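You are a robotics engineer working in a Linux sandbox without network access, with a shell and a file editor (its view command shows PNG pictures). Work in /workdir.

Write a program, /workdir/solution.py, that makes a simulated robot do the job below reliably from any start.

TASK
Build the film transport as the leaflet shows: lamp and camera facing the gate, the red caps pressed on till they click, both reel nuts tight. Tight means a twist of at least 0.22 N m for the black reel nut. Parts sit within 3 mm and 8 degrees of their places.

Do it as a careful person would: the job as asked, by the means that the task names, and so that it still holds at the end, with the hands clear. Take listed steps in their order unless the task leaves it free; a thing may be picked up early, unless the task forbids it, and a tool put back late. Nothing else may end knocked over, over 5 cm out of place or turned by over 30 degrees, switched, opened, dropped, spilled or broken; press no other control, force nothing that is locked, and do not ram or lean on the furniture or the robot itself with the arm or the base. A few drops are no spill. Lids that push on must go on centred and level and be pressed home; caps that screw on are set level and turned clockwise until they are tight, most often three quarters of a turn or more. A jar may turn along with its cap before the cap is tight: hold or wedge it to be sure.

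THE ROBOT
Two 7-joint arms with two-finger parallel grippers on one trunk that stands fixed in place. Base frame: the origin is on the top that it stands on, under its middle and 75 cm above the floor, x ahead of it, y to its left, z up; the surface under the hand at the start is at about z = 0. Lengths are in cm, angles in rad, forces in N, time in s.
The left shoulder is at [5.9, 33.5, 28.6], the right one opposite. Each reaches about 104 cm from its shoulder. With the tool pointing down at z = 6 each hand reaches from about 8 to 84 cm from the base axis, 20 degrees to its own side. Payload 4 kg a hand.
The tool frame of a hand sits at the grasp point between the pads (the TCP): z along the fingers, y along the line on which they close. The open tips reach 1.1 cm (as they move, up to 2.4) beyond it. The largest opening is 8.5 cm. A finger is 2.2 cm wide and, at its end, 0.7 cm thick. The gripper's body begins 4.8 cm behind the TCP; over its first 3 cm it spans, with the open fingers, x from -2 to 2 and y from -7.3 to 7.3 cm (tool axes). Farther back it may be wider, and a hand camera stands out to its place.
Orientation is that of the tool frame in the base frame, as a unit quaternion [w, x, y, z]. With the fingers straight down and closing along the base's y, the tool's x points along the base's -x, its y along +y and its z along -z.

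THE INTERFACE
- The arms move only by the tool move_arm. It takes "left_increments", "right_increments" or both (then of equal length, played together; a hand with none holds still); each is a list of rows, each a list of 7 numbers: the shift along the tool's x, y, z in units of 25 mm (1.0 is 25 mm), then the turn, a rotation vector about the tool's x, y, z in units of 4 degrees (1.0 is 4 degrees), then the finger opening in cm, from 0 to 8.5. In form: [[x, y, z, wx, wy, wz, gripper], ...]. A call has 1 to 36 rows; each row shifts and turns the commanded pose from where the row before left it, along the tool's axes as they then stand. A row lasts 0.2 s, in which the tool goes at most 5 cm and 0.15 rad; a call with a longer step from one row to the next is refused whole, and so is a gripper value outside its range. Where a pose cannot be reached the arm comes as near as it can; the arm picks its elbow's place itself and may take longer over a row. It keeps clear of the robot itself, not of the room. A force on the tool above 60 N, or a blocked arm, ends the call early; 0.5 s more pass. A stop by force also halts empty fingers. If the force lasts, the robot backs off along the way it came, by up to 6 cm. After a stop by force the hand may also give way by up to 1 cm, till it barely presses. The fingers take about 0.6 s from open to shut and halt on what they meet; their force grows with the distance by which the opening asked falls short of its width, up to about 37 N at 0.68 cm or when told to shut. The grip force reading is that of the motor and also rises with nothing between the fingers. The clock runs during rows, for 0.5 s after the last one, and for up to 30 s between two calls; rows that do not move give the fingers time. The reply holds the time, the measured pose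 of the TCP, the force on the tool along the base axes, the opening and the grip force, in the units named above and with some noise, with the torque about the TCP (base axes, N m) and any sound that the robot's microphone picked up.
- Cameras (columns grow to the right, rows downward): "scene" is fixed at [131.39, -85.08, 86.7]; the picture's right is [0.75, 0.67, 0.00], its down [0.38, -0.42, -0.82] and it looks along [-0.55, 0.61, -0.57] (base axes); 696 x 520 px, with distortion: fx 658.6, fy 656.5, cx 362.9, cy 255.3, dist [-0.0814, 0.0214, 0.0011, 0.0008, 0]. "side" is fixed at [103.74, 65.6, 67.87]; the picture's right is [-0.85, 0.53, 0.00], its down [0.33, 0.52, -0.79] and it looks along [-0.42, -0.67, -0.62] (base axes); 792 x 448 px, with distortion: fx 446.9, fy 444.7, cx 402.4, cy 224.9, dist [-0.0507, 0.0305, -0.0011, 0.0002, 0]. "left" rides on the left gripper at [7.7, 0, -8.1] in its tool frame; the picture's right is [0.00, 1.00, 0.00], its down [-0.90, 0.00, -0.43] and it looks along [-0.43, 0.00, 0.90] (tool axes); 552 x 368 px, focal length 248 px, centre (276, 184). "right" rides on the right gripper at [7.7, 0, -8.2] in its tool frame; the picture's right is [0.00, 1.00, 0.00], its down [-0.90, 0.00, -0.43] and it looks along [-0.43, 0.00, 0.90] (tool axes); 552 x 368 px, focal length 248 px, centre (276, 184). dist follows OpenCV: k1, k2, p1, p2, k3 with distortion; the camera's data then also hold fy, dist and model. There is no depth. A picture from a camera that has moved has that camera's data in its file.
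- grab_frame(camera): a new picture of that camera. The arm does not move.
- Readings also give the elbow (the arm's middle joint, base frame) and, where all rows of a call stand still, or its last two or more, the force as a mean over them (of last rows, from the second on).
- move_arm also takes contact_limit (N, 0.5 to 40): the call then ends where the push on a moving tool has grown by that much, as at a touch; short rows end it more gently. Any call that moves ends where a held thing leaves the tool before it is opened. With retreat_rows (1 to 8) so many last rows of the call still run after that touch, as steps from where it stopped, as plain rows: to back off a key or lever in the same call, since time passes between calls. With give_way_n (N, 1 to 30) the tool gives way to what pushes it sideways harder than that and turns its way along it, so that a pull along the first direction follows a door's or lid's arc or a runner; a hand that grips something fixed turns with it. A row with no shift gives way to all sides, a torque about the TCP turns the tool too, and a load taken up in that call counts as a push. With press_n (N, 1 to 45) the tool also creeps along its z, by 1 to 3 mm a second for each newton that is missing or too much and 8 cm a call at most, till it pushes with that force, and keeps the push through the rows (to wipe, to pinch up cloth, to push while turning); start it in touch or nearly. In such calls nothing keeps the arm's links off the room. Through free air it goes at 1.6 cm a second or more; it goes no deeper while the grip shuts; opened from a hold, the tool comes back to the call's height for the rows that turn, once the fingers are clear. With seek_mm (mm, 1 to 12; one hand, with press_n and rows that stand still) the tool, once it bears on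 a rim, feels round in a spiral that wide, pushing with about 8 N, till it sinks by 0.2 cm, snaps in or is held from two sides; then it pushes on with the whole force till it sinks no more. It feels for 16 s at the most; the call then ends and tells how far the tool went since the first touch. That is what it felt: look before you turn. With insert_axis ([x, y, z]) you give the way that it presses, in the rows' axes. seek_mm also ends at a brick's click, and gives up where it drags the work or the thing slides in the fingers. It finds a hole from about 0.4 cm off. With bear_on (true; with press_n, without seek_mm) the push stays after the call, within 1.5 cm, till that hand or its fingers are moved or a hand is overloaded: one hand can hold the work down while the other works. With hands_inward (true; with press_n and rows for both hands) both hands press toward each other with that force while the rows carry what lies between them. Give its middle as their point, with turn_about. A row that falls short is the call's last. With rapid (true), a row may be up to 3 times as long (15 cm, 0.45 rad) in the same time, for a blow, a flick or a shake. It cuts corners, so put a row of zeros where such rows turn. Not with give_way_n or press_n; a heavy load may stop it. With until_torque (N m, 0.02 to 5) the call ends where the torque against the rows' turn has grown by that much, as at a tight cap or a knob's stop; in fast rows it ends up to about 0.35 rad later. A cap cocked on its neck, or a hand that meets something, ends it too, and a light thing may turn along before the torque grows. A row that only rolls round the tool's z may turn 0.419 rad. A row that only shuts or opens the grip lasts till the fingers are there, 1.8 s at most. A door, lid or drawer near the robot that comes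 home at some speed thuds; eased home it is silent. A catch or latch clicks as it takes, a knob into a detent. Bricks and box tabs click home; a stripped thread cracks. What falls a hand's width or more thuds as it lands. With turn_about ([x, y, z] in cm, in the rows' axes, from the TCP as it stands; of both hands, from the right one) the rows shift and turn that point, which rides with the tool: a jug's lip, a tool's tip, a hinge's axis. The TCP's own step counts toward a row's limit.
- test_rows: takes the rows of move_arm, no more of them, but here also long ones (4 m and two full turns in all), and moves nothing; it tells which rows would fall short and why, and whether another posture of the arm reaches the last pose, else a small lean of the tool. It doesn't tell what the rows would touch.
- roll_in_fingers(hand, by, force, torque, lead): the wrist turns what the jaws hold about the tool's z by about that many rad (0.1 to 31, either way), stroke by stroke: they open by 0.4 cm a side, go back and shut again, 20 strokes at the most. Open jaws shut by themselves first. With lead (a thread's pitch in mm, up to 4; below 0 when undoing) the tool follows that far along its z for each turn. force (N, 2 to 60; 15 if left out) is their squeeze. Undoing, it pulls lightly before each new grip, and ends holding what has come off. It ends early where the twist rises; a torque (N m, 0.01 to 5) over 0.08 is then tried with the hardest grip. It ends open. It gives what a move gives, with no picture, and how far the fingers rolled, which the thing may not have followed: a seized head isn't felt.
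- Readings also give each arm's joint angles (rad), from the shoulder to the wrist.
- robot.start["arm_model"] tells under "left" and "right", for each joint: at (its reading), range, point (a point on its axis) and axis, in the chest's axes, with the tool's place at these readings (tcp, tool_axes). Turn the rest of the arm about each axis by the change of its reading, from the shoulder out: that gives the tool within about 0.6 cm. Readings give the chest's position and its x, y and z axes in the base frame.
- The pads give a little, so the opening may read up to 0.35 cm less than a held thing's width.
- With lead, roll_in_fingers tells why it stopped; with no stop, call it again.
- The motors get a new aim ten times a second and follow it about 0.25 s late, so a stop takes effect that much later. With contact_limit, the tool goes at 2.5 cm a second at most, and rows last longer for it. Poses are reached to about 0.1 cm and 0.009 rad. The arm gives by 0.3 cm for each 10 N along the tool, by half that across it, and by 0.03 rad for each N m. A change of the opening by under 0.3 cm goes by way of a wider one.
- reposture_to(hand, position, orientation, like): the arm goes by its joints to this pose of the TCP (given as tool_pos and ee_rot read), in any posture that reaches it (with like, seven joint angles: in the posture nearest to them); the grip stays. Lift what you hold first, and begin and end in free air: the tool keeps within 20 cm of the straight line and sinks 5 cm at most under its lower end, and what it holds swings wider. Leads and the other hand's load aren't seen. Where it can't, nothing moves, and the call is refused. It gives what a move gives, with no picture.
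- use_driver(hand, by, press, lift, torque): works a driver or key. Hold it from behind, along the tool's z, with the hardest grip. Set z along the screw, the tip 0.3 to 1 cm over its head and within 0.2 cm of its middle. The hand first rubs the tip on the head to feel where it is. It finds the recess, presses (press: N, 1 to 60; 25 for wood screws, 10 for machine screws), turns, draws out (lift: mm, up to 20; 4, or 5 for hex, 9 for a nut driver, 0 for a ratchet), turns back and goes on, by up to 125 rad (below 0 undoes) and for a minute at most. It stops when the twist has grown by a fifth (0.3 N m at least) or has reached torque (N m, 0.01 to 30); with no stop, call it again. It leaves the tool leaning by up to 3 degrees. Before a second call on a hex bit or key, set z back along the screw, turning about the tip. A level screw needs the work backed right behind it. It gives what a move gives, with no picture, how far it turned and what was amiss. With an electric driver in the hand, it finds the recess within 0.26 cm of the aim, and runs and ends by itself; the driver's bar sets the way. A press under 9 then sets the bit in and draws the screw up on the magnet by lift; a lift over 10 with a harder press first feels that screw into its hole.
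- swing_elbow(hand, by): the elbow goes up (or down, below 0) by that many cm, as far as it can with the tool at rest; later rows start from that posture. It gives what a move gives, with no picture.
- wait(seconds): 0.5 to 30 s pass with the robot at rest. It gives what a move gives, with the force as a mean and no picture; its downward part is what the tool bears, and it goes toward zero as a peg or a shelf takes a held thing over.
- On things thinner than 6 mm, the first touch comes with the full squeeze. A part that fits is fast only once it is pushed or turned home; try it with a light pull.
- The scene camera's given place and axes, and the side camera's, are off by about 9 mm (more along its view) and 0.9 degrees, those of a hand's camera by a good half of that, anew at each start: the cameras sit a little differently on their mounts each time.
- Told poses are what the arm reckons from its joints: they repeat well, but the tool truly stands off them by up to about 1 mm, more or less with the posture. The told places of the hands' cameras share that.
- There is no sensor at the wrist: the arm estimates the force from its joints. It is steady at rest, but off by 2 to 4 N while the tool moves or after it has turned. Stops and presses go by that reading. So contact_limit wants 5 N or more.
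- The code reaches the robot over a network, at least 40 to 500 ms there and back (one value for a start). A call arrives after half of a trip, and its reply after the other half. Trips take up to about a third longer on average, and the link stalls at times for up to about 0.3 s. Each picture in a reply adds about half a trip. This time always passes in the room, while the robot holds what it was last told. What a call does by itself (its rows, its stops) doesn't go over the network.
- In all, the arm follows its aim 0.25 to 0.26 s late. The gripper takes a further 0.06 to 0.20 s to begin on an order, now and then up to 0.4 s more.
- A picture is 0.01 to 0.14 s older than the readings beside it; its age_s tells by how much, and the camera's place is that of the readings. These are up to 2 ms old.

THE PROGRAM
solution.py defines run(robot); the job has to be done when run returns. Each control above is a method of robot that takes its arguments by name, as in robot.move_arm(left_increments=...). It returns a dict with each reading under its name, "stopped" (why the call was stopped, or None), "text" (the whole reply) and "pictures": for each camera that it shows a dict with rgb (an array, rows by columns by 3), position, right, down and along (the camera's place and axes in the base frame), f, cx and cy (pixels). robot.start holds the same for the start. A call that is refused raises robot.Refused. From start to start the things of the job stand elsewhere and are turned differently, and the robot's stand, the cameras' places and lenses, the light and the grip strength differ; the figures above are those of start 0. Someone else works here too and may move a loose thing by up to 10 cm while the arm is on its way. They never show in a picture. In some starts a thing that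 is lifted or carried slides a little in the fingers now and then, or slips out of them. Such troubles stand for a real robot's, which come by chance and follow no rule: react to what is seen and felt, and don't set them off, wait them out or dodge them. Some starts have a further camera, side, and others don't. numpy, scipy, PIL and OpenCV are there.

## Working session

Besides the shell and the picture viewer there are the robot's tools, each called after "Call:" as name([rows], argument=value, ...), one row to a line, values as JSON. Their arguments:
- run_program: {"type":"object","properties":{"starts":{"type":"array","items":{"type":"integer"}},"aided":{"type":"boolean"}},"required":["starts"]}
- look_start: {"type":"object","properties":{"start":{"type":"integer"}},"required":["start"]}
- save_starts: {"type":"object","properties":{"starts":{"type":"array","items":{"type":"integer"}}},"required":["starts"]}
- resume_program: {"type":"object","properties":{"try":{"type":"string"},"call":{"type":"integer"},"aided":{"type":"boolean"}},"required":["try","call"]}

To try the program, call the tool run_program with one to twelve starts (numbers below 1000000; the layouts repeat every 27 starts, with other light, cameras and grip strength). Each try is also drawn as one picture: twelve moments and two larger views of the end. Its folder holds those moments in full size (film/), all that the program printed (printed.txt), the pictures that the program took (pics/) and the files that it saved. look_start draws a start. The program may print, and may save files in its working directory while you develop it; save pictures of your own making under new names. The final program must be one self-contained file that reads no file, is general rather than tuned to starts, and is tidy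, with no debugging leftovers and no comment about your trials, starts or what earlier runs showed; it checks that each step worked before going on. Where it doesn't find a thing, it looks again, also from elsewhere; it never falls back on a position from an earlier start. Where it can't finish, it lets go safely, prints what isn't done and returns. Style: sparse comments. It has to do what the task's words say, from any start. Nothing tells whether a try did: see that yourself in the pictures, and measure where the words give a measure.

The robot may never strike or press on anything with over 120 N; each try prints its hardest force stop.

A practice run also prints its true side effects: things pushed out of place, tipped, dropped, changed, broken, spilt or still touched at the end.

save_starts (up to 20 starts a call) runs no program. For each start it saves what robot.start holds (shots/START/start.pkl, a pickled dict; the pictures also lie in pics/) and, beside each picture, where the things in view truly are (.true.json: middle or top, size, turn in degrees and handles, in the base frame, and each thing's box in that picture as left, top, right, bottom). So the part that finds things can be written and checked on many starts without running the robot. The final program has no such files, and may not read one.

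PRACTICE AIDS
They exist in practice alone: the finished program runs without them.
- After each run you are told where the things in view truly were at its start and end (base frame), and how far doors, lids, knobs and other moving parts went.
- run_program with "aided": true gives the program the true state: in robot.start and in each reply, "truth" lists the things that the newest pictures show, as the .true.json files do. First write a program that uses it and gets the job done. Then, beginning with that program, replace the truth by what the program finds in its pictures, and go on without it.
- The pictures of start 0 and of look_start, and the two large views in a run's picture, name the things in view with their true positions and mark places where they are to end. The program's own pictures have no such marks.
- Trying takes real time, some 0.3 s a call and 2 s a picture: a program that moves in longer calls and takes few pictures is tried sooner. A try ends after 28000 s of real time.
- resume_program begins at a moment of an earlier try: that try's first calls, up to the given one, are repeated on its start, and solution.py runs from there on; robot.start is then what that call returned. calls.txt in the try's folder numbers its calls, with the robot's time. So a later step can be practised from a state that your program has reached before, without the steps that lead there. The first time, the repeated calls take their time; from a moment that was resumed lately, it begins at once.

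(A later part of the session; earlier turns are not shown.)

```bash
cd /workdir && cat runs/010_start2/printed.txt; cat runs/010_start2/out.txt | cut -c1-230
```

```text
[39|1m|p6] calibrated left [56.88 1.94] [-0.75 -0.1 -0.91]
[69|2m|p17] calibrated right [57.06 2.11] [-0.43 -0.16 0.01]
[85|2m|p24] found camera [74.11 34.77 3.5 ] 0 0.76
[85|2m|p24] found lamp house [ 55.35 -34.57 2.3 ] 0 0.72
[85|2m|p24] found blue core [ 36.91 -26.66 1.9 ] 0 0.85
[85|2m|p24] found yellow core [57.88 31.27 1.9 ] 0 0.82
[85|2m|p24] found green roller [56.58 22.18 2.1 ] 0 0.9
[85|2m|p24] found pressure plate [62.95 24.51 1.57] 80 0.74
[85|2m|p24] found red cap [ 63.29 -19.56 1.8 ] 0 0.94
[85|2m|p24] found red cap [ 68.28 -24.05 1.8 ] 0 0.92
[85|2m|p24] found red cap [ 58.88 -23.18 1.8 ] 0 0.91
[85|2m|p24] found red cap [ 61.99 -28.28 1.8 ] 0 0.85
[85|2m|p24] found brass spacer [76.58 -2.23 0.5 ] 0 0.79
[85|2m|p24] found brass spacer [45.98 22.96 1.6 ] 0 0.67
[85|2m|p24] found film gate [ 74.79 -22.36 3.4 ] 0 0.72
[85|2m|p24] found reel platter [ 46.52 -24.8 2.05] 0 0.7
[85|2m|p24] found reel platter [41.21 33.51 2.05] 0 0.66
[85|2m|p24] found reel nut [ 71.62 -37.71 0.7 ] 0 0.83
[85|2m|p24] found reel nut [55.52 40.73 0.7 ] 0 0.78
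[85|2m|p24] found plate rack [71.57 21.97 1.85] 0 0.73
[85|2m|p24] found white roller [ 66.08 -33.4 1. ] 0 0.77
[85|2m|p24] found white roller [61.89 40.87 1. ] 0 0.71
[85|3m|p24] found sprocket [70.75 -5.54 2.1 ] 0 0.61
[85|3m|p24] ===== film gate
[118|3m|p25] pick right film gate [ 74.71 -22.34 3.4 ] cost 1.2 lean [7.5 7.5] err [0.01 0.06 0. ] 0 0
[124|3m|p25] gripped 2.2 2.2
[129|3m|p26] in hand [0.4 0.33 0.44 0.3 ] [([-0.07, 0.02, -0. , 0.01, 0.06, 0.04]), ([-0.08, 0.02, 0.03, 0.01, -0.73, 0.03])]
[129|3m|p26] deck [ 0.01 -0.03 -0.04] 132 0.95 132 0.95
[133|4m|p26] lowered 0.73 [-0.01 -0.1 ]
[150|5m|p26] felt [-0.11 -0.31 0.02]
[154|5m|p26] resync [-0.12 -1.03 -0.81 -0.03 0.02 -0.01]
[156|5m|p27] deck [-0.04 0.01 -0.01] 172 0.98 172 0.98
[156|5m|p27] fitted? 0.41 0.16
[156|5m|p27] ===== pressure plate
[160|5m|p27] resync [ 0.19 -0.05 -0.06 0. 0. 0. ]
[172|6m|p30] found pressure plate [62.93 24.53 1.57] 80 0.86
[177|6m|p31] pick left pressure plate [62.95 24.53 1.57] cost 11.5 lean [50. 30.] err [-0.25 -0.07 -0.03] 80 80
[184|6m|p31] gripped 2.4 2.38
[189|6m|p32] in hand [0.52 0.43 0.44 0.44] [([ 0.01, -0.01, -0. , 0. , 0.05, -0.01]), ([ 0.03, -0.01, -0.03, 0. , 1.71, -0.02])]
[189|6m|p32] deck [-0.16 -0.14 -0.01] 160 0.96 232 0.86
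[192|6m|p32] lowered 2.45 [ 0.02 -0.05]
[200|7m|p32] felt [-0.05 0.16 -0.21]
[204|7m|p33] deck [ 0.02 0.02 -0.01] 158 0.99 216 0.96
[204|7m|p33] fitted? 0.42 0.03
[204|7m|p33] ===== camera
[211|7m|p34] pick left camera [74.02 34.74 3.5 ] cost 0.9 lean [7.5 7.5] err [-0.26 -0.05 0. ] 0 0
[216|7m|p34] gripped 3.4 3.4
[224|7m|p35] in hand [0.48 0.49 0.48 0.48] [([ 0.13, -0.02, 0.01, 0. , -0.02, -0.11]), ([-0. , -0.03, 0.28, 0.01, 0.82, -0.29])]
[224|7m|p35] deck [0.04 0.01 0.04] 52 0.94 61 0.92
[227|7m|p35] lowered 0.78 [0.03 0.06]
[231|8m|p35] felt [ 0.19 0. -0.23]
[234|8m|p36] deck [ 0.05 -0.03 -0.02] 75 1.0 117 0.92
[234|8m|p36] fitted? 0.62 0.24
[234|8m|p36] ===== lamp house
[234|8m|p36] unreachable right [ 0.99 0. 0.13 64.15 0. -1. 0. 1.95 0.13 -0. -0.99 7.24]
[234|8m|p36] unreachable right [-0.99 -0. 0.13 64.15 -0. 1. 0. 1.95 -0.13 0. -0.99 7.24]
[234|8m|p36] unreachable right [ 0.92 0. 0.38 63.99 0. -1. 0. 1.95 0.38 -0. -0.92 7.58]
[234|8m|p36] unreachable right [-0.92 -0. 0.38 63.99 -0. 1. 0. 1.95 -0.38 0. -0.92 7.58]
[241|8m|p37] pick left lamp house [ 55.36 -34.55 2.3 ] cost 6.8 lean [30. 30.] err [0.1 0.05 0. ] 0 0
[247|8m|p37] gripped 3.4 3.4
[253|8m|p38] in hand [0.65 0.6 0.84 0.84] [([-0.01, -0.04, 0. , -0.02, -0.08, -0.16]), ([-0.19, -0.03, 0.08, -0.02, -2.73, -0.2 ])]
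[253|8m|p38] deck [-0.21 0.03 -0.06] 61 0.95 119 0.71
[257|8m|p38] lowered -0.13 [0.02 0.04]
[261|9m|p39] deck [ 0.01 -0. 0.07] 82 0.99 165 0.81
[261|9m|p39] fitted? 0.6 0.26
[261|9m|p39] ===== brass spacer on the left
[267|9m|p40] pick left brass spacer [45.99 22.94 1.6 ] cost 2.0 lean [0. 0.] err [-0.21 -0.06 0. ] 0 0
[273|9m|p40] gripped 1.56 1.6
[276|9m|p41] in hand [0.68 0.31 0.6 0.66] [([ 0.1 , -0.02, 0.01, -0. , 0. , 0. ]), ([ 0.1 , -0. , 0.12, -0. , -3.47, -0. ])]
[276|9m|p41] deck [-0.01 -0.11 -0.06] 80 0.94 336 0.53
[280|9m|p41] lowered 3.01 [-0.05 0.03]
[284|9m|p41] felt [ 0.05 0.02 -0.03]
[287|9m|p42] deck [ 0. 0. -0.01] 113 0.98 340 0.59
[287|9m|p42] fitted? 0.73 0.01
[287|9m|p42] ===== brass spacer on the right
[294|9m|p43] pick right brass spacer [76.5 -2.27 0.5 ] cost 5.4 lean [22.5 22.5] err [ 0. 0.03 -0. ] 0 0
[302|10m|p43] gripped 1.56 1.6
[305|10m|p44] in hand [0.59 0.63 0.62 0.46] [([-0.07, 0.01, -0. , 0. , -0. , 0.01]), ([-0.11, 0.01, -0.04, 0. , 0.44, 0.01])]
[305|10m|p44] deck [0.24 0.28 0.04] 64 0.91 268 0.73
[309|10m|p44] lowered 3.01 [0.01 0. ]
[329|11m|p44] felt [-0.11 -0.07 -0.03]
[333|11m|p44] resync [-0.12 -0.45 -0.98 -0.01 0.01 -0. ]
[334|11m|p45] deck [ 0. -0.02 -0.04] 94 0.98 211 0.86
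[334|11m|p45] fitted? 0.76 0.14
[334|11m|p45] ===== white roller on the left
[338|11m|p45] resync [ 0.17 -0.07 -0.06 0.01 0. 0. ]
[341|11m|p46] pick left white roller [61.93 40.83 1. ] cost 0.8 lean [0. 0.] err [-0.17 -0.07 0. ] 0 0
[349|11m|p46] gripped 2.52 2.5
[353|12m|p47] in hand [ 0.59 -0.01 0.56 0.56] [([ 0.08, -0.02, 0.01, -0. , -0.05, -0. ]), ([-0.2 , -0.02, 0.2 , -0. , -7.3 , -0.01])]
[353|12m|p47] deck [-0.24 -0.26 -0.06] 55 1.0 362 0.58
[356|12m|p47] lowered 2.03 [ 0.06 -0.03]
[361|12m|p47] felt [ 0.1 0.13 -0.01]
[365|12m|p48] deck [ 0.02 -0.01 0.07] 106 0.95 339 0.58
[365|12m|p48] fitted? 0.65 0.25
[365|12m|p48] ===== white roller on the right
[372|12m|p49] pick right white roller [ 66.02 -33.37 1. ] cost 1.2 lean [0. 0.] err [0.02 0.03 0. ] 0 0
[379|12m|p49] gripped 2.52 2.5
[384|12m|p50] in hand [0.58 0.49 0.5 0.09] [([-0.1 , 0.01, -0.01, 0. , 0.02, -0. ]), ([-0.09, 0.01, -0.03, 0. , -0.09, 0. ])]
[384|12m|p50] deck [0.21 0.28 0.03] 83 0.9 363 0.7
[389|13m|p50] lowered 0.01 [-0.04 0. ]
[393|13m|p51] deck [0.03 0.02 0.02] 99 0.99 272 0.76
[393|13m|p51] fitted? 0.69 0.13
[393|13m|p51] ===== sprocket on the left
[395|13m|p52] pick right sprocket [70.72 -5.55 2.1 ] cost 2.5 lean [15. 15.] err [0.02 0.05 0. ] 0 0
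[402|13m|p52] gripped 2.84 2.85
[406|13m|p53] in hand [0.44 0.4 0.41 0.57] [([-0.05, -0.02, -0. , -0. , 0.05, -0.02]), ([ 0.16, 0.01, -0.31, 0. , 1.25, 0.01])]
[406|13m|p53] deck [-0.02 -0.11 -0.07] 52 0.96 166 0.84
[410|13m|p53] lowered 0.32 [0.03 0.01]
[414|13m|p54] deck [ 0.02 -0.02 0.01] 108 0.94 335 0.77
[414|13m|p54] fitted? 0.56 0.21
[414|13m|p54] ===== green roller on the right
[414|13m|p54] unreachable left [ 0.86 -0.5 0.11 61.02 -0.5 -0.87 -0.07 -4.91 0.13 -0. -0.99 7.91]
[414|13m|p54] unreachable left [ 0.7 -0.71 0.09 61.06 -0.7 -0.71 -0.09 -4.86 0.13 -0. -0.99 7.91]
[414|13m|p54] unreachable left [ 0.5 -0.87 0.07 61.11 -0.86 -0.5 -0.11 -4.82 0.13 -0. -0.99 7.91]
[414|14m|p54] unreachable left [ 0.26 -0.97 0.03 61.17 -0.96 -0.26 -0.13 -4.8 0.13 -0. -0.99 7.91]
[414|14m|p54] unreachable left [-0. -1. -0. 61.23 -0.99 0. -0.13 -4.79 0.13 -0. -0.99 7.91]
[414|14m|p54] unreachable left [-0.26 0.97 0.03 61.17 0.96 0.26 -0.13 -4.8 -0.13 0. -0.99 7.91]
[414|14m|p54] unreachable left [-0.5 0.87 0.07 61.11 0.86 0.5 -0.11 -4.82 -0.13 0. -0.99 7.91]
[414|14m|p54] unreachable left [ 0.96 -0.26 0.13 61.45 -0.26 -0.97 -0.03 -5.09 0.13 -0. -0.99 7.81]
[414|14m|p54] unreachable left [ 0. 1. -0. 61.23 0.99 -0. -0.13 -4.79 -0.13 0. -0.99 7.91]
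[414|14m|p54] unreachable left [-0.7 0.71 0.09 61.06 0.7 0.71 -0.09 -4.86 -0.13 0. -0.99 7.91]
[414|14m|p54] unreachable left [-0.26 -0.97 0. 61.23 -0.97 0.26 0. -5.03 -0. -0. -1. 7.77]
[414|14m|p54] unreachable left [ 0.71 0.71 0. 61.23 0.71 -0.71 0. -5.03 0. -0. -1. 7.77]
[414|14m|p54] unreachable left [-0.5 -0.87 0. 61.23 -0.87 0.5 0. -5.03 -0. -0. -1. 7.77]
[414|14m|p54] unreachable left [ 0.99 -0. 0.13 60.99 -0. -1. -0. -5.03 0.13 -0. -0.99 7.91]
[414|14m|p54] unreachable left [ 0.5 0.87 0. 61.23 0.87 -0.5 0. -5.03 0. 0. -1. 7.77]
[414|14m|p54] unreachable left [-0.71 -0.71 0. 61.23 -0.71 0.71 0. -5.03 -0. 0. -1. 7.77]
[414|14m|p54] unreachable left [ 0.26 0.97 0. 61.23 0.97 -0.26 0. -5.03 0. 0. -1. 7.77]
[414|14m|p54] unreachable left [ 0.96 0.26 0.13 60.53 0.26 -0.97 0.03 -5.22 0.13 -0. -0.99 8.18]
[414|14m|p54] unreachable left [ 0.84 0.5 0.22 60.82 0.48 -0.87 0.13 -5.27 0.26 -0. -0.97 7.87]
[414|14m|p54] unreachable left [-0.96 0.26 0.13 61.45 0.26 0.97 -0.03 -5.09 -0.13 0. -0.99 7.81]
[414|14m|p54] unreachable left [-0.25 -0.97 -0.07 61.35 -0.93 0.26 -0.25 -4.57 0.26 -0. -0.97 7.87]
[414|14m|p54] unreachable left [-0.99 0. 0.13 60.99 0. 1. -0. -5.03 -0.13 0. -0.99 7.91]
[414|14m|p54] unreachable left [-0.84 -0.5 0.22 60.82 -0.48 0.87 0.13 -5.27 -0.26 0. -0.97 7.87]
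[414|14m|p54] unreachable left [-0.96 -0.26 0.13 60.53 -0.26 0.97 0.03 -5.22 -0.13 0. -0.99 8.18]
[414|14m|p54] unreachable left [ 0.25 0.97 -0.07 61.35 0.93 -0.26 -0.25 -4.57 -0.26 0. -0.97 7.87]
[414|14m|p54] unreachable left [ 0.87 0.5 0. 61.23 0.5 -0.87 0. -5.03 0. -0. -1. 8.42]
[414|14m|p54] unreachable left [-0.87 -0.5 0. 61.23 -0.5 0.87 0. -5.03 -0. 0. -1. 8.42]
[414|14m|p54] unreachable left [ 0.68 0.71 0.18 61.2 0.68 -0.71 0.18 -5.06 0.26 -0. -0.97 7.98]
[414|14m|p54] unreachable left [-0.68 -0.71 0.18 61.2 -0.68 0.71 0.18 -5.06 -0.26 0. -0.97 7.98]
[414|14m|p54] unreachable left [ 0.65 -0.71 0.27 61.03 -0.65 -0.71 -0.27 -4.83 0.38 -0. -0.92 7.96]
[414|14m|p54] unreachable left [ 0.8 -0.5 0.33 60.98 -0.46 -0.87 -0.19 -4.89 0.38 -0. -0.92 7.96]
[414|14m|p54] unreachable left [ 0.46 -0.87 0.19 61.09 -0.8 -0.5 -0.33 -4.78 0.38 -0. -0.92 7.96]
[414|14m|p54] unreachable left [ 0.24 -0.97 0.1 61.16 -0.89 -0.26 -0.37 -4.75 0.38 -0. -0.92 7.96]
[414|14m|p54] unreachable left [-0. -1. -0. 61.23 -0.92 0. -0.38 -4.74 0.38 -0. -0.92 7.96]
[414|14m|p54] unreachable left [-0.48 -0.87 -0.13 61.47 -0.84 0.5 -0.22 -4.62 0.26 -0. -0.97 7.87]
[414|14m|p54] unreachable left [ 0.48 0.87 -0.13 61.47 0.84 -0.5 -0.22 -4.62 -0.26 0. -0.97 7.87]
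[414|14m|p54] unreachable left [ 0.89 0.26 0.37 60.49 0.24 -0.97 0.1 -5.23 0.38 -0. -0.92 7.94]
[414|14m|p54] unreachable left [ 0. 1. -0. 61.23 0.92 -0. -0.38 -4.74 -0.38 0. -0.92 7.96]
[414|14m|p54] unreachable left [-0.24 0.97 0.1 61.16 0.89 0.26 -0.37 -4.75 -0.38 0. -0.92 7.96]
[414|14m|p54] unreachable left [-0.46 0.87 0.19 61.09 0.8 0.5 -0.33 -4.78 -0.38 0. -0.92 7.96]
[414|14m|p54] unreachable left [-0.48 -0.87 0.13 61.21 -0.84 0.5 0.22 -5.06 -0.26 -0. -0.97 7.98]
[414|14m|p54] unreachable left [-0.89 -0.26 0.37 60.49 -0.24 0.97 0.1 -5.23 -0.38 0. -0.92 7.94]
[414|14m|p54] unreachable left [ 0.48 0.87 0.13 61.21 0.84 -0.5 0.22 -5.06 0.26 0. -0.97 7.98]
[414|14m|p54] unreachable left [-0.65 0.71 0.27 61.03 0.65 0.71 -0.27 -4.83 -0.38 0. -0.92 7.96]
[414|14m|p54] unreachable left [ 0.92 -0. 0.38 60.94 -0. -1. -0. -5.03 0.38 -0. -0.92 7.96]
[414|14m|p54] unreachable left [-0.92 0. 0.38 60.94 0. 1. -0. -5.03 -0.38 0. -0.92 7.96]
[414|14m|p54] unreachable left [-0.22 -0.97 -0.13 61.36 -0.84 0.26 -0.48 -4.52 0.5 -0. -0.87 7.91]
[414|15m|p54] unreachable left [ 0.75 0.5 0.43 60.77 0.43 -0.87 0.25 -5.29 0.5 -0. -0.87 7.91]
[414|15m|p54] unreachable left [ 0.68 0.71 -0.18 61.26 0.68 -0.71 -0.18 -5. -0.26 -0. -0.97 7.98]
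[414|15m|p54] unreachable left [-0.68 -0.71 -0.18 61.26 -0.68 0.71 -0.18 -5. 0.26 0. -0.97 7.98]
[414|15m|p54] unreachable left [-0.75 -0.5 0.43 60.3 -0.43 0.87 0.25 -5.57 -0.5 0. -0.87 7.97]
[414|15m|p54] unreachable left [ 0.22 0.97 -0.13 61.36 0.84 -0.26 -0.48 -4.52 -0.5 0. -0.87 7.91]
[414|15m|p54] unreachable left [ 0.61 0.71 0.35 60.74 0.61 -0.71 0.35 -5.51 0.5 -0. -0.87 8.19]
[414|15m|p54] unreachable left [-0.61 -0.71 0.35 60.74 -0.61 0.71 0.35 -5.51 -0.5 0. -0.87 8.19]
[414|15m|p54] unreachable left [-0.43 -0.87 -0.25 61.49 -0.75 0.5 -0.43 -4.57 0.5 -0. -0.87 7.91]
[414|15m|p54] unreachable left [ 0.43 0.87 -0.25 61.49 0.75 -0.5 -0.43 -4.57 -0.5 0. -0.87 7.91]
[431|15m|p55] lost plate rack [71.57 21.97 1.85] 0.23
[431|15m|p55] pick right green roller [56.8 22.28 2.1 ] cost 3.2 lean [15. 15.] err [0. 0.08 0. ] 0 0
[431|15m|p55] ===== green roller on the right
[446|15m|p58] found plate rack [71.51 21.9 1.85] 0 0.72
[452|15m|p59] pick left green roller [56.61 22.15 2.1 ] cost 1.3 lean [7.5 7.5] err [-0.19 -0.05 0. ] 0 0
[459|15m|p59] gripped 3.56 3.56
[463|15m|p60] in hand [0.85 0.83 0.83 0.83] [([ 0.12, -0.02, 0.01, 0. , 0.02, 0.01]), ([ 0.02, -0.02, 0.17, 0. , 1.48, 0.01])]
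[463|15m|p60] deck [-0.21 0.01 0.12] 77 0.96 337 0.76
[468|15m|p60] lowered -0.01 [0.09 0.05]
[472|16m|p61] deck [-0.02 -0.02 -0.08] 101 0.92 417 0.68
[472|16m|p61] fitted? 0.55 0.3
[472|16m|p61] ===== red cap on the left
[472|16m|p61] unreachable right [ 0.86 0.5 0.11 60.73 0.5 -0.87 0.07 8.91 0.13 -0. -0.99 10.19]
[472|16m|p61] unreachable right [ 0.7 0.71 0.09 60.78 0.7 -0.71 0.09 8.84 0.13 -0. -0.99 10.19]
[472|16m|p61] unreachable right [ 0.5 0.87 0.07 60.84 0.86 -0.5 0.11 8.79 0.13 -0. -0.99 10.19]
[472|16m|p61] unreachable right [ 0.96 0.26 0.13 60.7 0.26 -0.97 0.03 8.98 0.13 -0. -0.99 10.19]
[472|16m|p61] unreachable right [ 0.99 0. 0.13 60.69 0. -1. 0. 9.06 0.13 -0. -0.99 10.19]
[472|16m|p61] unreachable right [ 0.26 0.97 0.03 60.92 0.96 -0.26 0.13 8.76 0.13 0. -0.99 10.19]
[472|16m|p61] unreachable right [-0. 1. -0. 61. 0.99 0. 0.13 8.75 0.13 0. -0.99 10.19]
[472|16m|p61] unreachable right [-0.5 -0.87 0.07 60.84 -0.86 0.5 0.11 8.79 -0.13 0. -0.99 10.19]
[472|16m|p61] unreachable right [-0.96 -0.26 0.13 60.7 -0.26 0.97 0.03 8.98 -0.13 0. -0.99 10.19]
[472|16m|p61] unreachable right [ 0.96 -0.26 0.13 60.7 -0.26 -0.97 -0.03 9.14 0.13 -0. -0.99 10.19]
[472|16m|p61] unreachable right [-0.99 -0. 0.13 60.69 -0. 1. 0. 9.06 -0.13 0. -0.99 10.19]
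[472|16m|p61] unreachable right [-0.26 -0.97 0.03 60.92 -0.96 0.26 0.13 8.76 -0.13 -0. -0.99 10.19]
[472|16m|p61] unreachable right [ 0. -1. -0. 61. -0.99 -0. 0.13 8.75 -0.13 -0. -0.99 10.19]
[472|16m|p61] unreachable right [-0.96 0.26 0.13 60.7 0.26 0.97 -0.03 9.14 -0.13 0. -0.99 10.19]
[472|16m|p61] unreachable right [ 0.86 -0.5 0.11 60.73 -0.5 -0.87 -0.07 9.22 0.13 -0. -0.99 10.19]
[472|16m|p61] unreachable right [-0.26 0.97 -0.03 61.08 0.96 0.26 0.13 8.76 0.13 0. -0.99 10.19]
[472|16m|p61] unreachable right [-0.86 0.5 0.11 60.73 0.5 0.87 -0.07 9.22 -0.13 0. -0.99 10.19]
[472|16m|p61] unreachable right [ 0.26 -0.97 -0.03 61.08 -0.96 -0.26 0.13 8.76 -0.13 -0. -0.99 10.19]
[472|16m|p61] unreachable right [-0.5 0.87 -0.07 61.16 0.86 0.5 0.11 8.79 0.13 0. -0.99 10.19]
[472|16m|p61] unreachable right [ 0.7 -0.71 0.09 60.78 -0.7 -0.71 -0.09 9.28 0.13 -0. -0.99 10.19]
[472|16m|p61] unreachable right [ 0.5 -0.87 -0.07 61.16 -0.86 -0.5 0.11 8.79 -0.13 -0. -0.99 10.19]
[472|16m|p61] unreachable right [-0.7 0.71 0.09 60.78 0.7 0.71 -0.09 9.28 -0.13 0. -0.99 10.19]
[472|16m|p61] unreachable right [ 0.8 0.5 0.33 60.53 0.46 -0.87 0.19 8.79 0.38 -0. -0.92 10.31]
[472|16m|p61] unreachable right [ 0.46 0.87 0.19 60.73 0.8 -0.5 0.33 8.59 0.38 -0. -0.92 10.31]
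[472|16m|p61] unreachable right [ 0.65 0.71 0.27 60.61 0.65 -0.71 0.27 8.68 0.38 -0. -0.92 10.31]
< truncated lines 206-224 >
...1 -0.27 9.45 -0.38 0. -0.92 10.31]
[486|16m|p62] pick left red cap [ 63.04 -19.6 1.8 ] cost 5.1 lean [22.5 22.5]
[492|16m|p62] gripped 1.76 1.8
[496|16m|p63] in hand [0.48 0.4 0.43 0.4 ] [([ 0.08, -0.01, 0.01, -0. , -0.02, -0.01]), ([ 0. , -0.01, 0.13, -0. , -1.45, -0.01])]
[496|16m|p63] deck [-0.01 -0.09 -0.05] 94 0.85 624 0.67
[500|17m|p63] lowered 0.19 [0.1 0.03]
[503|17m|p63] pressed [0.15 0.03 0.08] heard: snap
[507|17m|p64] deck [ 0.02 -0.02 0.03] 122 0.92 632 0.67
[507|17m|p64] fitted? 0.86 0.79
[507|17m|p64] ===== red cap on the right
[514|17m|p65] pick right red cap [ 61.98 -28.26 1.8 ] cost 1.4 lean [0. 0.]
[520|17m|p65] gripped 1.76 1.8
[524|17m|p66] in hand [0.4 0.36 0.36 0.35] [([-0.08, -0. , -0. , 0. , 0. , 0. ]), ([-0.23, -0. , 0.08, -0. , -2.17, -0. ])]
[524|17m|p66] deck [0.23 0.16 0.12] 87 0.87 680 0.62
[528|17m|p66] lowered 0.1 [-0.03 -0. ]
[535|18m|p66] pressed [-0.06 0.03 -0.04] heard: snap
[539|18m|p67] deck [-0. 0.02 -0.04] 105 0.91 626 0.67
[539|18m|p67] fitted? 0.83 0.24
[539|18m|p67] ===== red cap on the left
[542|18m|p68] pick right red cap [ 58.88 -23.13 1.8 ] cost 4.0 lean [15. 15.]
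[548|18m|p68] gripped 1.8 1.8
[553|18m|p68] resync [ 0.04 -0.05 0.19 -0. -0. -0. ]
[554|18m|p69] in hand [0.5 0.47 0.41 0.47] [([-0.07, 0. , -0. , 0. , 0. , 0.01]), ([-0.18, 0.01, 0.09, 0. , -2.54, 0.01])]
[554|18m|p69] deck [-0.03 -0.09 -0.14] 24 0.83 92 0.71
[558|18m|p69] lowered 0.12 [ 0.01 -0.02]
[564|19m|p69] pressed [-0.15 -0.07 -0.02] heard: snap
[568|19m|p70] deck [-0.01 -0.03 -0.01] 75 0.96 271 0.73
[568|19m|p70] fitted? 0.87 0.45
[568|19m|p70] ===== red cap on the right
[572|19m|p71] pick right red cap [ 68.27 -24.04 1.8 ] cost 1.4 lean [0. 0.]
[578|19m|p71] gripped 1.76 1.8
[582|19m|p72] in hand [0.37 0.35 0.35 0.35] [([-0.06, 0. , -0. , 0. , -0. , 0. ]), ([-0.21, 0. , 0.11, 0. , -1.74, 0. ])]
[582|19m|p72] deck [0.05 0.16 0.18] 62 0.87 571 0.67
[585|19m|p72] lowered 0.52 [ 0.01 -0.04]
[592|19m|p72] pressed [-0.06 0.01 -0.04] heard: snap
[595|19m|p73] deck [-0.02 -0.01 -0.01] 100 0.96 560 0.71
[595|19m|p73] fitted? 0.82 0.3
[595|19m|p73] ===== reel platter on the left
[601|20m|p74] pick left reel platter [41.28 33.56 2.05] cost 0.8 lean [0. 0.] err [-0.22 -0.04 0.05] 0 0
[608|20m|p74] gripped 2.36 2.44
[612|20m|p75] in hand [0.65 0.56 0.57 0.58] [([ 0.18, -0.02, 0. , -0. , 0. , 0. ]), ([ 0.2 , -0.02, -0.01, 0. , 0. , -0. ])]
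[612|20m|p75] deck [-0.12 -0.21 -0.06] 55 0.98 409 0.68
[617|20m|p75] lowered -0.02 [0.08 0.05]
[620|20m|p76] deck [-0.06 -0.02 -0.05] 74 0.95 424 0.68
[620|20m|p76] fitted? 0.61 0.07
[620|20m|p76] ===== reel platter on the right
[626|20m|p77] pick right reel platter [ 46.51 -24.76 2.05] cost 0.8 lean [0. 0.] err [0.01 0.04 0.05] 0 0
[634|20m|p77] gripped 2.44 2.44
[637|20m|p78] in hand [0.72 0.64 0.64 0.54] [([-0.02, -0. , -0. , -0. , 0.01, 0. ]), ([-0.01, -0. , -0.01, -0.01, 0.14, 0. ])]
[637|20m|p78] deck [0.25 0.24 0.03] 53 0.91 445 0.72
[642|20m|p78] lowered 0.01 [-0.03 -0.02]
[646|20m|p79] deck [-0.01 0.02 0.07] 68 0.88 467 0.7
[646|20m|p79] fitted? 0.68 0.06
[646|20m|p79] ===== blue core on the left
[653|20m|p80] pick right blue core [ 36.88 -26.7 1.9 ] cost 1.9 lean [0. 0.] err [-0.02 0. 0. ] 0 0
[660|21m|p80] gripped 4.88 4.97
[667|21m|p81] in hand [0.89 0.83 0.83 0.69] [([-0.04, 0.02, 0.01, -0. , 0.04, 0. ]), ([-0.09, 0.02, 0.08, 0. , -0.25, 0. ])]
[667|21m|p81] deck [-0. -0.15 -0.09] 85 0.82 729 0.65
[671|21m|p81] lowered 1.58 [0.06 0.04]
[678|21m|p81] felt [-0.15 -0.02 -0.01]
[682|21m|p82] deck [-0.02 0.01 0.01] 107 0.9 770 0.69
[682|21m|p82] fitted? 0.82 0.5
[682|21m|p82] ===== yellow core on the right
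[682|21m|p82] unreachable left [ 0.71 -0.71 0. 52.71 -0.71 -0.71 0. -7.87 0. -0. -1. 7.99]
[682|21m|p82] unreachable left [ 0.87 -0.5 0. 52.71 -0.5 -0.87 0. -7.87 0. -0. -1. 7.99]
[682|21m|p82] unreachable left [ 0.5 -0.87 0. 52.71 -0.87 -0.5 0. -7.87 -0. -0. -1. 7.99]
[682|21m|p82] unreachable left [ 0.97 -0.26 0. 52.71 -0.26 -0.97 0. -7.87 0. -0. -1. 7.99]
[682|21m|p82] unreachable left [ 0.26 -0.97 0. 52.71 -0.97 -0.26 0. -7.87 -0. -0. -1. 7.99]
[682|21m|p82] unreachable left [ 1. 0. 0. 52.71 0. -1. 0. -7.87 0. -0. -1. 7.99]
[682|21m|p82] unreachable left [ 0. -1. 0. 52.71 -1. -0. 0. -7.87 -0. -0. -1. 7.99]
[682|21m|p82] unreachable left [ 0.97 0.26 0. 52.71 0.26 -0.97 0. -7.87 0. -0. -1. 7.99]
[682|21m|p82] unreachable left [-0.26 -0.97 0. 52.71 -0.97 0.26 0. -7.87 -0. -0. -1. 7.99]
[682|21m|p82] unreachable left [ 0.87 0.5 0. 52.71 0.5 -0.87 0. -7.87 0. -0. -1. 7.99]
[682|21m|p82] unreachable left [-0.5 -0.87 0. 52.71 -0.87 0.5 0. -7.87 -0. -0. -1. 7.99]
[682|21m|p82] unreachable left [ 0.71 0.71 0. 52.71 0.71 -0.71 0. -7.87 0. 0. -1. 7.99]
[682|21m|p82] unreachable left [-0.71 -0.71 0. 52.71 -0.71 0.71 0. -7.87 -0. -0. -1. 7.99]
[682|21m|p82] unreachable left [ 0.5 0.87 0. 52.71 0.87 -0.5 0. -7.87 0. 0. -1. 7.99]
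[682|21m|p82] unreachable left [-0.87 -0.5 0. 52.71 -0.5 0.87 0. -7.87 -0. 0. -1. 7.99]
[682|21m|p82] unreachable left [ 0.26 0.97 0. 52.71 0.97 -0.26 0. -7.87 0. 0. -1. 7.99]
[682|21m|p82] unreachable left [-0.97 -0.26 0. 52.71 -0.26 0.97 0. -7.87 -0. 0. -1. 7.99]
[682|21m|p82] unreachable left [-0. 1. 0. 52.71 1. 0. 0. -7.87 0. 0. -1. 7.99]
[682|21m|p82] unreachable left [-1. -0. 0. 52.71 -0. 1. 0. -7.87 -0. 0. -1. 7.99]
[682|21m|p82] unreachable left [-0.26 0.97 0. 52.71 0.97 0.26 0. -7.87 0. 0. -1. 7.99]
[682|21m|p82] unreachable left [-0.97 0.26 0. 52.71 0.26 0.97 0. -7.87 -0. 0. -1. 7.99]
[682|22m|p82] unreachable left [-0.5 0.87 0. 52.71 0.87 0.5 0. -7.87 0. 0. -1. 7.99]
[682|22m|p82] unreachable left [-0.87 0.5 0. 52.71 0.5 0.87 0. -7.87 -0. 0. -1. 7.99]
[682|22m|p82] unreachable left [ 0.48 -0.87 0.13 52.67 -0.84 -0.5 -0.22 -7.79 0.26 -0. -0.97 8.18]
[682|22m|p82] unreachable left [ 0.68 -0.71 0.18 52.31 -0.68 -0.71 -0.18 -7.48 0.26 -0. -0.97 8.19]
[682|22m|p82] unreachable left [ 0.84 -0.5 0.22 52.22 -0.48 -0.87 -0.13 -7.59 0.26 -0. -0.97 8.19]
[682|22m|p82] unreachable left [ 0.93 -0.26 0.25 52.17 -0.25 -0.97 -0.07 -7.73 0.26 -0. -0.97 8.19]
[682|22m|p82] unreachable left [ 0.25 -0.97 0.07 52.57 -0.93 -0.26 -0.25 -7.33 0.26 -0. -0.97 8.19]
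[682|22m|p82] unreachable left [ 0.97 0. 0.26 52.15 0. -1. 0. -7.87 0.26 -0. -0.97 8.19]
[682|22m|p82] unreachable left [ 0. -1. 0. 52.71 -0.97 -0. -0.26 -7.31 0.26 -0. -0.97 8.19]
[682|22m|p82] unreachable left [ 0.84 0.5 0.22 52.63 0.48 -0.87 0.13 -7.92 0.26 -0. -0.97 8.18]
[682|22m|p82] unreachable left [ 0.93 0.26 0.25 52.17 0.25 -0.97 0.07 -8.02 0.26 -0. -0.97 8.19]
[682|22m|p82] unreachable left [-0.25 -0.97 -0.07 52.86 -0.93 0.26 -0.25 -7.33 0.26 -0. -0.97 8.19]
[682|22m|p82] unreachable left [-0.48 -0.87 -0.13 52.99 -0.84 0.5 -0.22 -7.39 0.26 -0. -0.97 8.19]
[682|22m|p82] unreachable left [ 0.68 0.71 -0.18 53.11 0.68 -0.71 -0.18 -7.48 -0.26 0. -0.97 8.19]
[682|22m|p82] unreachable left [ 0.68 0.71 0.18 52.31 0.68 -0.71 0.18 -8.27 0.26 0. -0.97 8.19]
[682|22m|p82] unreachable left [-0.68 -0.71 0.18 52.31 -0.68 0.71 0.18 -8.27 -0.26 -0. -0.97 8.19]
[682|22m|p82] unreachable left [-0.68 -0.71 -0.18 53.11 -0.68 0.71 -0.18 -7.48 0.26 -0. -0.97 8.19]
[682|22m|p82] unreachable left [-0.48 -0.87 0.13 52.67 -0.84 0.5 0.22 -7.95 -0.26 -0. -0.97 8.18]
[682|22m|p82] unreachable left [-0.84 -0.5 0.22 52.63 -0.48 0.87 0.13 -7.92 -0.26 0. -0.97 8.18]
[682|22m|p82] unreachable left [ 0.48 0.87 -0.13 52.99 0.84 -0.5 -0.22 -7.39 -0.26 0. -0.97 8.19]
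[682|22m|p82] unreachable left [ 0.25 0.97 -0.07 52.86 0.93 -0.26 -0.25 -7.33 -0.26 0. -0.97 8.19]
[682|22m|p82] unreachable left [ 0.48 0.87 0.13 52.67 0.84 -0.5 0.22 -7.95 0.26 0. -0.97 8.18]
[682|22m|p82] unreachable left [-0.93 -0.26 0.25 52.62 -0.25 0.97 0.07 -7.9 -0.26 0. -0.97 8.18]
[682|22m|p82] unreachable left [-0. 1. 0. 52.71 0.97 0. -0.26 -7.31 -0.26 0. -0.97 8.19]
[682|22m|p82] unreachable left [-0.97 -0. 0.26 52.15 -0. 1. 0. -7.87 -0.26 0. -0.97 8.19]
[682|22m|p82] unreachable left [ 0.84 0.5 -0.22 52.79 0.48 -0.87 -0.13 -7.83 -0.26 -0. -0.97 8.18]
[682|22m|p82] unreachable left [-0.25 0.97 0.07 52.57 0.93 0.26 -0.25 -7.33 -0.26 0. -0.97 8.19]
[682|22m|p82] unreachable left [-0.93 0.26 0.25 52.62 0.25 0.97 -0.07 -7.85 -0.26 0. -0.97 8.18]
[682|22m|p82] unreachable left [-0.48 0.87 0.13 52.67 0.84 0.5 -0.22 -7.79 -0.26 0. -0.97 8.18]
[682|22m|p82] unreachable left [-0.84 -0.5 -0.22 52.79 -0.48 0.87 -0.13 -7.83 0.26 0. -0.97 8.18]
[682|22m|p82] unreachable left [-0.84 0.5 0.22 52.22 0.48 0.87 -0.13 -7.59 -0.26 0. -0.97 8.19]
[682|22m|p82] unreachable left [-0.25 -0.97 0.07 52.69 -0.93 0.26 0.25 -7.96 -0.26 -0. -0.97 8.18]
[682|22m|p82] unreachable left [ 0.25 0.97 0.07 52.69 0.93 -0.26 0.25 -7.96 0.26 0. -0.97 8.18]
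[682|22m|p82] unreachable left [ 0.93 0.26 -0.25 52.8 0.25 -0.97 -0.07 -7.85 -0.26 -0. -0.97 8.18]
[682|22m|p82] unreachable left [-0.93 -0.26 -0.25 52.8 -0.25 0.97 -0.07 -7.85 0.26 0. -0.97 8.18]
[682|22m|p82] unreachable left [ 0. -1. -0. 52.71 -0.97 -0. 0.26 -7.96 -0.26 -0. -0.97 8.18]
[682|22m|p82] unreachable left [ 0.97 0. -0.26 52.8 0. -1. -0. -7.87 -0.26 -0. -0.97 8.18]
[682|22m|p82] unreachable left [-0. 1. -0. 52.71 0.97 0. 0.26 -7.96 0.26 0. -0.97 8.18]
[682|22m|p82] unreachable left [ 0.25 -0.97 -0.07 52.73 -0.93 -0.26 0.25 -7.96 -0.26 -0. -0.97 8.18]
[682|22m|p82] unreachable left [-0.97 -0. -0.26 52.8 -0. 1. -0. -7.87 0.26 0. -0.97 8.18]
[682|22m|p82] unreachable left [-0.25 0.97 -0.07 52.73 0.93 0.26 0.25 -7.96 0.26 0. -0.97 8.18]
[682|22m|p82] unreachable left [ 0.43 -0.87 0.25 52.36 -0.75 -0.5 -0.43 -7.27 0.5 -0. -0.87 8.2 ]
[682|22m|p82] unreachable left [ 0.84 -0.26 0.48 52.04 -0.22 -0.97 -0.13 -7.69 0.5 -0. -0.87 8.2 ]
[682|22m|p82] unreachable left [ 0.22 -0.97 0.13 52.53 -0.84 -0.26 -0.48 -7.2 0.5 -0. -0.87 8.2 ]
[682|22m|p82] unreachable left [ 0.75 0.5 0.43 52.11 0.43 -0.87 0.25 -8.22 0.5 -0. -0.87 8.2 ]
[682|22m|p82] unreachable left [ 0.87 0. 0.5 52.02 0. -1. 0. -7.87 0.5 -0. -0.87 8.2 ]
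[682|22m|p82] unreachable left [ 0. -1. 0. 52.71 -0.87 -0. -0.5 -7.18 0.5 -0. -0.87 8.2 ]
[682|22m|p82] unreachable left [ 0.84 0.26 0.48 52.04 0.22 -0.97 0.13 -8.05 0.5 -0. -0.87 8.2 ]
[682|22m|p82] unreachable left [-0.22 -0.97 -0.13 52.89 -0.84 0.26 -0.48 -7.2 0.5 -0. -0.87 8.2 ]
[682|22m|p82] unreachable left [-0.43 -0.87 -0.25 53.06 -0.75 0.5 -0.43 -7.27 0.5 -0. -0.87 8.2 ]
[682|22m|p82] unreachable left [ 0.61 0.71 0.35 52.22 0.61 -0.71 0.35 -8.36 0.5 0. -0.87 8.2 ]
[682|22m|p82] unreachable left [-0.61 -0.71 -0.35 53.2 -0.61 0.71 -0.35 -7.38 0.5 -0. -0.87 8.2 ]
[682|22m|p82] unreachable left [-0.61 -0.71 0.35 52.22 -0.61 0.71 0.35 -8.36 -0.5 -0. -0.87 8.2 ]
[682|22m|p82] unreachable left [ 0.75 -0.5 0.43 52.11 -0.43 -0.87 -0.25 -7.53 0.5 -0. -0.87 8.2 ]
[682|23m|p82] unreachable left [-0. 1. 0. 52.71 0.87 0. -0.5 -7.18 -0.5 0. -0.87 8.2 ]
[682|23m|p82] unreachable left [ 0.61 -0.71 0.35 52.22 -0.61 -0.71 -0.35 -7.38 0.5 -0. -0.87 8.2 ]
[682|23m|p82] unreachable left [-0.43 0.87 0.25 52.36 0.75 0.5 -0.43 -7.27 -0.5 0. -0.87 8.2 ]
[682|23m|p82] unreachable left [ 0.22 0.97 -0.13 52.89 0.84 -0.26 -0.48 -7.2 -0.5 0. -0.87 8.2 ]
[682|23m|p82] unreachable left [-0.22 0.97 0.13 52.53 0.84 0.26 -0.48 -7.2 -0.5 0. -0.87 8.2 ]
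[682|23m|p82] unreachable left [-0.43 -0.87 0.25 52.36 -0.75 0.5 0.43 -8.47 -0.5 -0. -0.87 8.2 ]
[682|23m|p82] unreachable left [ 0.43 0.87 0.25 52.36 0.75 -0.5 0.43 -8.47 0.5 0. -0.87 8.2 ]
[682|23m|p82] unreachable left [-0.75 -0.5 -0.43 53.31 -0.43 0.87 -0.25 -7.53 0.5 0. -0.87 8.2 ]
[682|23m|p82] unreachable left [ 0.75 0.5 -0.43 53.31 0.43 -0.87 -0.25 -7.53 -0.5 -0. -0.87 8.2 ]
[707|23m|p83] pick right yellow core [58.05 31.37 1.9 ] cost 6.6 lean [30. 30.] err [-0.05 0.07 0. ] 0 0
[714|23m|p83] gripped 4.92 4.97
[718|23m|p84] in hand [0.94 0.61 0.08 0.64] [([-0.03, 0.01, -0.01, 0. , -0.03, 0.01]), ([ -0.05, 0.02, -0.09, 0.01, -26.18, 0.04])]
[718|23m|p84] deck [ 0.02 0.13 -0. ] 95 0.94 910 0.73
[723|23m|p84] lowered -0.06 [0.01 0.03]
[727|23m|p85] deck [-0.02 -0. -0.04] 105 0.9 932 0.71
[727|23m|p85] fitted? 0.8 0.49
[727|23m|p85] ===== reel nut on the left
[730|23m|p85] resync [-0.02 -0.13 -0.15 0. -0. -0. ]
[734|23m|p86] pick left reel nut [55.52 40.69 0.7 ] cost 0.5 lean [0. 0.] err [-0.18 -0.11 0. ] 0 0
[741|23m|p86] gripped 3.56 3.56
[745|23m|p87] in hand [0.65 0.64 0.63 0.63] [([ 0.12, -0.02, 0.01, -0. , 0.03, 0. ]), ([ 0.06, -0.02, 0.16, -0. , 1.29, 0. ])]
[745|23m|p87] deck [-0.19 -0.21 0.01] 64 0.84 636 0.65
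[749|23m|p87] lowered -0.04 [0.08 0.07]
[752|23m|p88] deck [-0.02 -0.02 0.06] 74 0.96 633 0.66
[752|23m|p88] fitted? 0.72 0.14
[754|24m|p89] deck [0.02 0. 0.03] 75 0.95 711 0.65
[766|24m|p89] stroke 3.56 [ 2.9 1.9 -2.5] [ 0.03 -0.04 0.36] [ 0.12 0.04 -0.05 0. -0.01 0. ] None
[778|24m|p89] stroke 3.56 [ 4.5 2.2 -2.7] [0. 0.16 0.16] [ 0.12 0.05 -0.09 0. -0. -0. ] None
[791|25m|p89] stroke 3.52 [ 2.4 2.2 -5.1] [-0.01 0.01 0.28] [ 0.1 0.06 -0.1 0. -0. 0.01] None
[804|25m|p89] stroke 3.48 [ 2.8 4.1 -2.2] [ 0. -0.15 0.28] [ 0.14 0.07 -0.02 -0. -0.01 -0.01] None
[817|25m|p89] stroke 3.48 [ 4.1 2. -2. ] [-0.01 -0.01 0.21] [ 0.14 0.05 -0.05 -0. -0.01 -0. ] None
[830|26m|p89] stroke 3.48 [ 2.3 2.7 -2.7] [-0.14 -0.24 0.22] [ 0.19 0.08 -0. 0. -0.01 -0.01] None
[842|26m|p89] stroke 3.52 [ 3.5 2.1 -2.2] [0.07 0.05 0.18] [ 0.16 0.07 -0.03 0. -0.01 -0. ] None
[869|27m|p89] rolled fingers rolled: 1.1; strokes: 3; stopped: the twist at the wrist rose to the torque asked for the twist at the wrist rose to the torque asked for 0.0629016150489008
[873|27m|p90] deck [-0.04 0.02 -0.11] 76 0.92 708 0.68
[873|27m|p90] fitted? 0.68 0.3
[873|27m|p90] ===== reel nut on the right
[879|27m|p91] pick right reel nut [ 71.54 -37.66 0.7 ] cost 0.9 lean [7.5 7.5] err [0.04 0.04 0. ] 0 0
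[886|27m|p91] gripped 3.56 3.56
[891|27m|p92] in hand [0.56 0.51 0.51 0.5 ] [([-0.08, 0.01, 0. , 0. , 0.07, 0. ]), ([-0.12, 0.02, 0.05, 0. , 1.96, 0.01])]
[891|27m|p92] deck [0.25 0.2 0.03] 51 0.94 689 0.69
[894|28m|p92] lowered 0.66 [-0.02 0.02]
[897|28m|p92] felt [-0.07 -0.05 -0.06]
[900|28m|p93] deck [-0.01 0.02 0.02] 83 0.82 718 0.69
[900|28m|p93] fitted? 0.67 0.32
[902|28m|p94] deck [ 0. -0. 0.] 69 0.91 704 0.72
[914|28m|p94] stroke 3.56 [-1.4 1.3 -0.6] [-0.23 0.04 -0.12] [-0. 0.03 -0.13 0. 0. -0. ] None
[928|28m|p94] stroke 3.56 [ 0. -1.8 -1.3] [-0.11 0.25 0.03] [-0.02 0. -0.15 0. -0. -0. ] None
[941|29m|p94] stroke 3.6 [-1.3 -1.8 -1. ] [ 0. 0.03 -0.09] [ 0.02 0.05 -0.1 0. -0. -0. ] None
[953|29m|p94] stroke 3.6 [-1.5 -0.3 -1.3] [-0.01 0.13 -0.09] [ 0.02 0.05 -0.1 0. -0. -0. ] None
[966|29m|p94] stroke 3.6 [-0.3 1.4 -1.5] [-0.08 -0.06 -0.1 ] [ 0.03 0.07 -0.03 0. -0. -0.01] None
[979|30m|p94] stroke 3.6 [-0.3 -0.2 -2.9] [-0.04 0.12 -0.11] [ 0.01 0.03 -0.09 -0. 0.01 -0. ] None
[992|30m|p94] stroke 3.6 [-0.1 1.9 -2.5] [-0.03 0.05 -0.04] [ 0.04 0.05 -0.08 0. 0. -0. ] None
[1019|31m|p94] rolled fingers rolled: 1.1; strokes: 3; stopped: the twist at the wrist rose to the torque asked for the twist at the wrist rose to the torque asked for -0.0070959880903060935
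[1023|31m|p95] deck [-0.02 -0. 0.01] 69 0.91 711 0.71
[1023|31m|p95] fitted? 0.72 0.22
```

View /workdir/runs/010_start2/film.png

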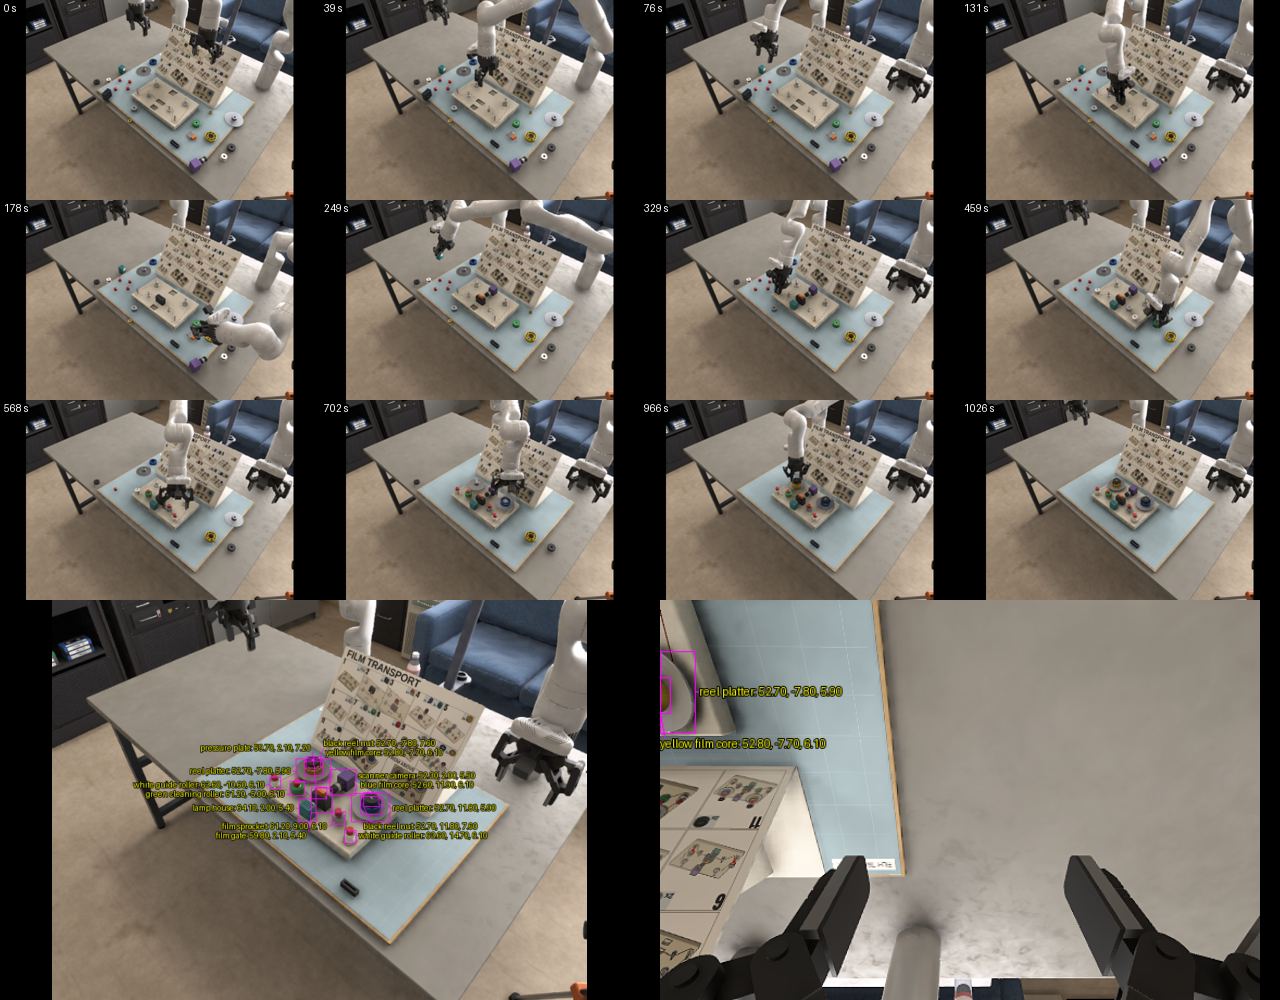

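```bash
cd /workdir
ls runs/010_start2/pics | head -8; ls runs/010_start2/pics | wc -l; ls runs/010_start2; grep -n "test_rows" runs/010_start2/calls.txt | sed -n 30,31p | cut -c1-500; cat $(ls runs/010_start2/pics/*.json | sed -n 12p) | head -c 700
```

```text
000_left.json
000_left.png
000_right.json
000_right.png
000_scene.json
000_scene.png
000_side.json
000_side.png
198
all.txt
calls.txt
cam_left.pkl
cam_right.pkl
dbg
film
film.png
out.txt
pics
printed.txt
solution.py
widths.pkl
231:231 414.9 s test_rows
232:232 415.0 s test_rows
{"position": [64.96, 21.87, 30.47], "right": [0.0022, -1.0, -0.0025], "down": [-0.9981, -0.0023, 0.0624], "along": [-0.0624, 0.0024, -0.9981], "f": 248.5, "cx": 276.0, "cy": 184.0, "age_s": 0.083}
```

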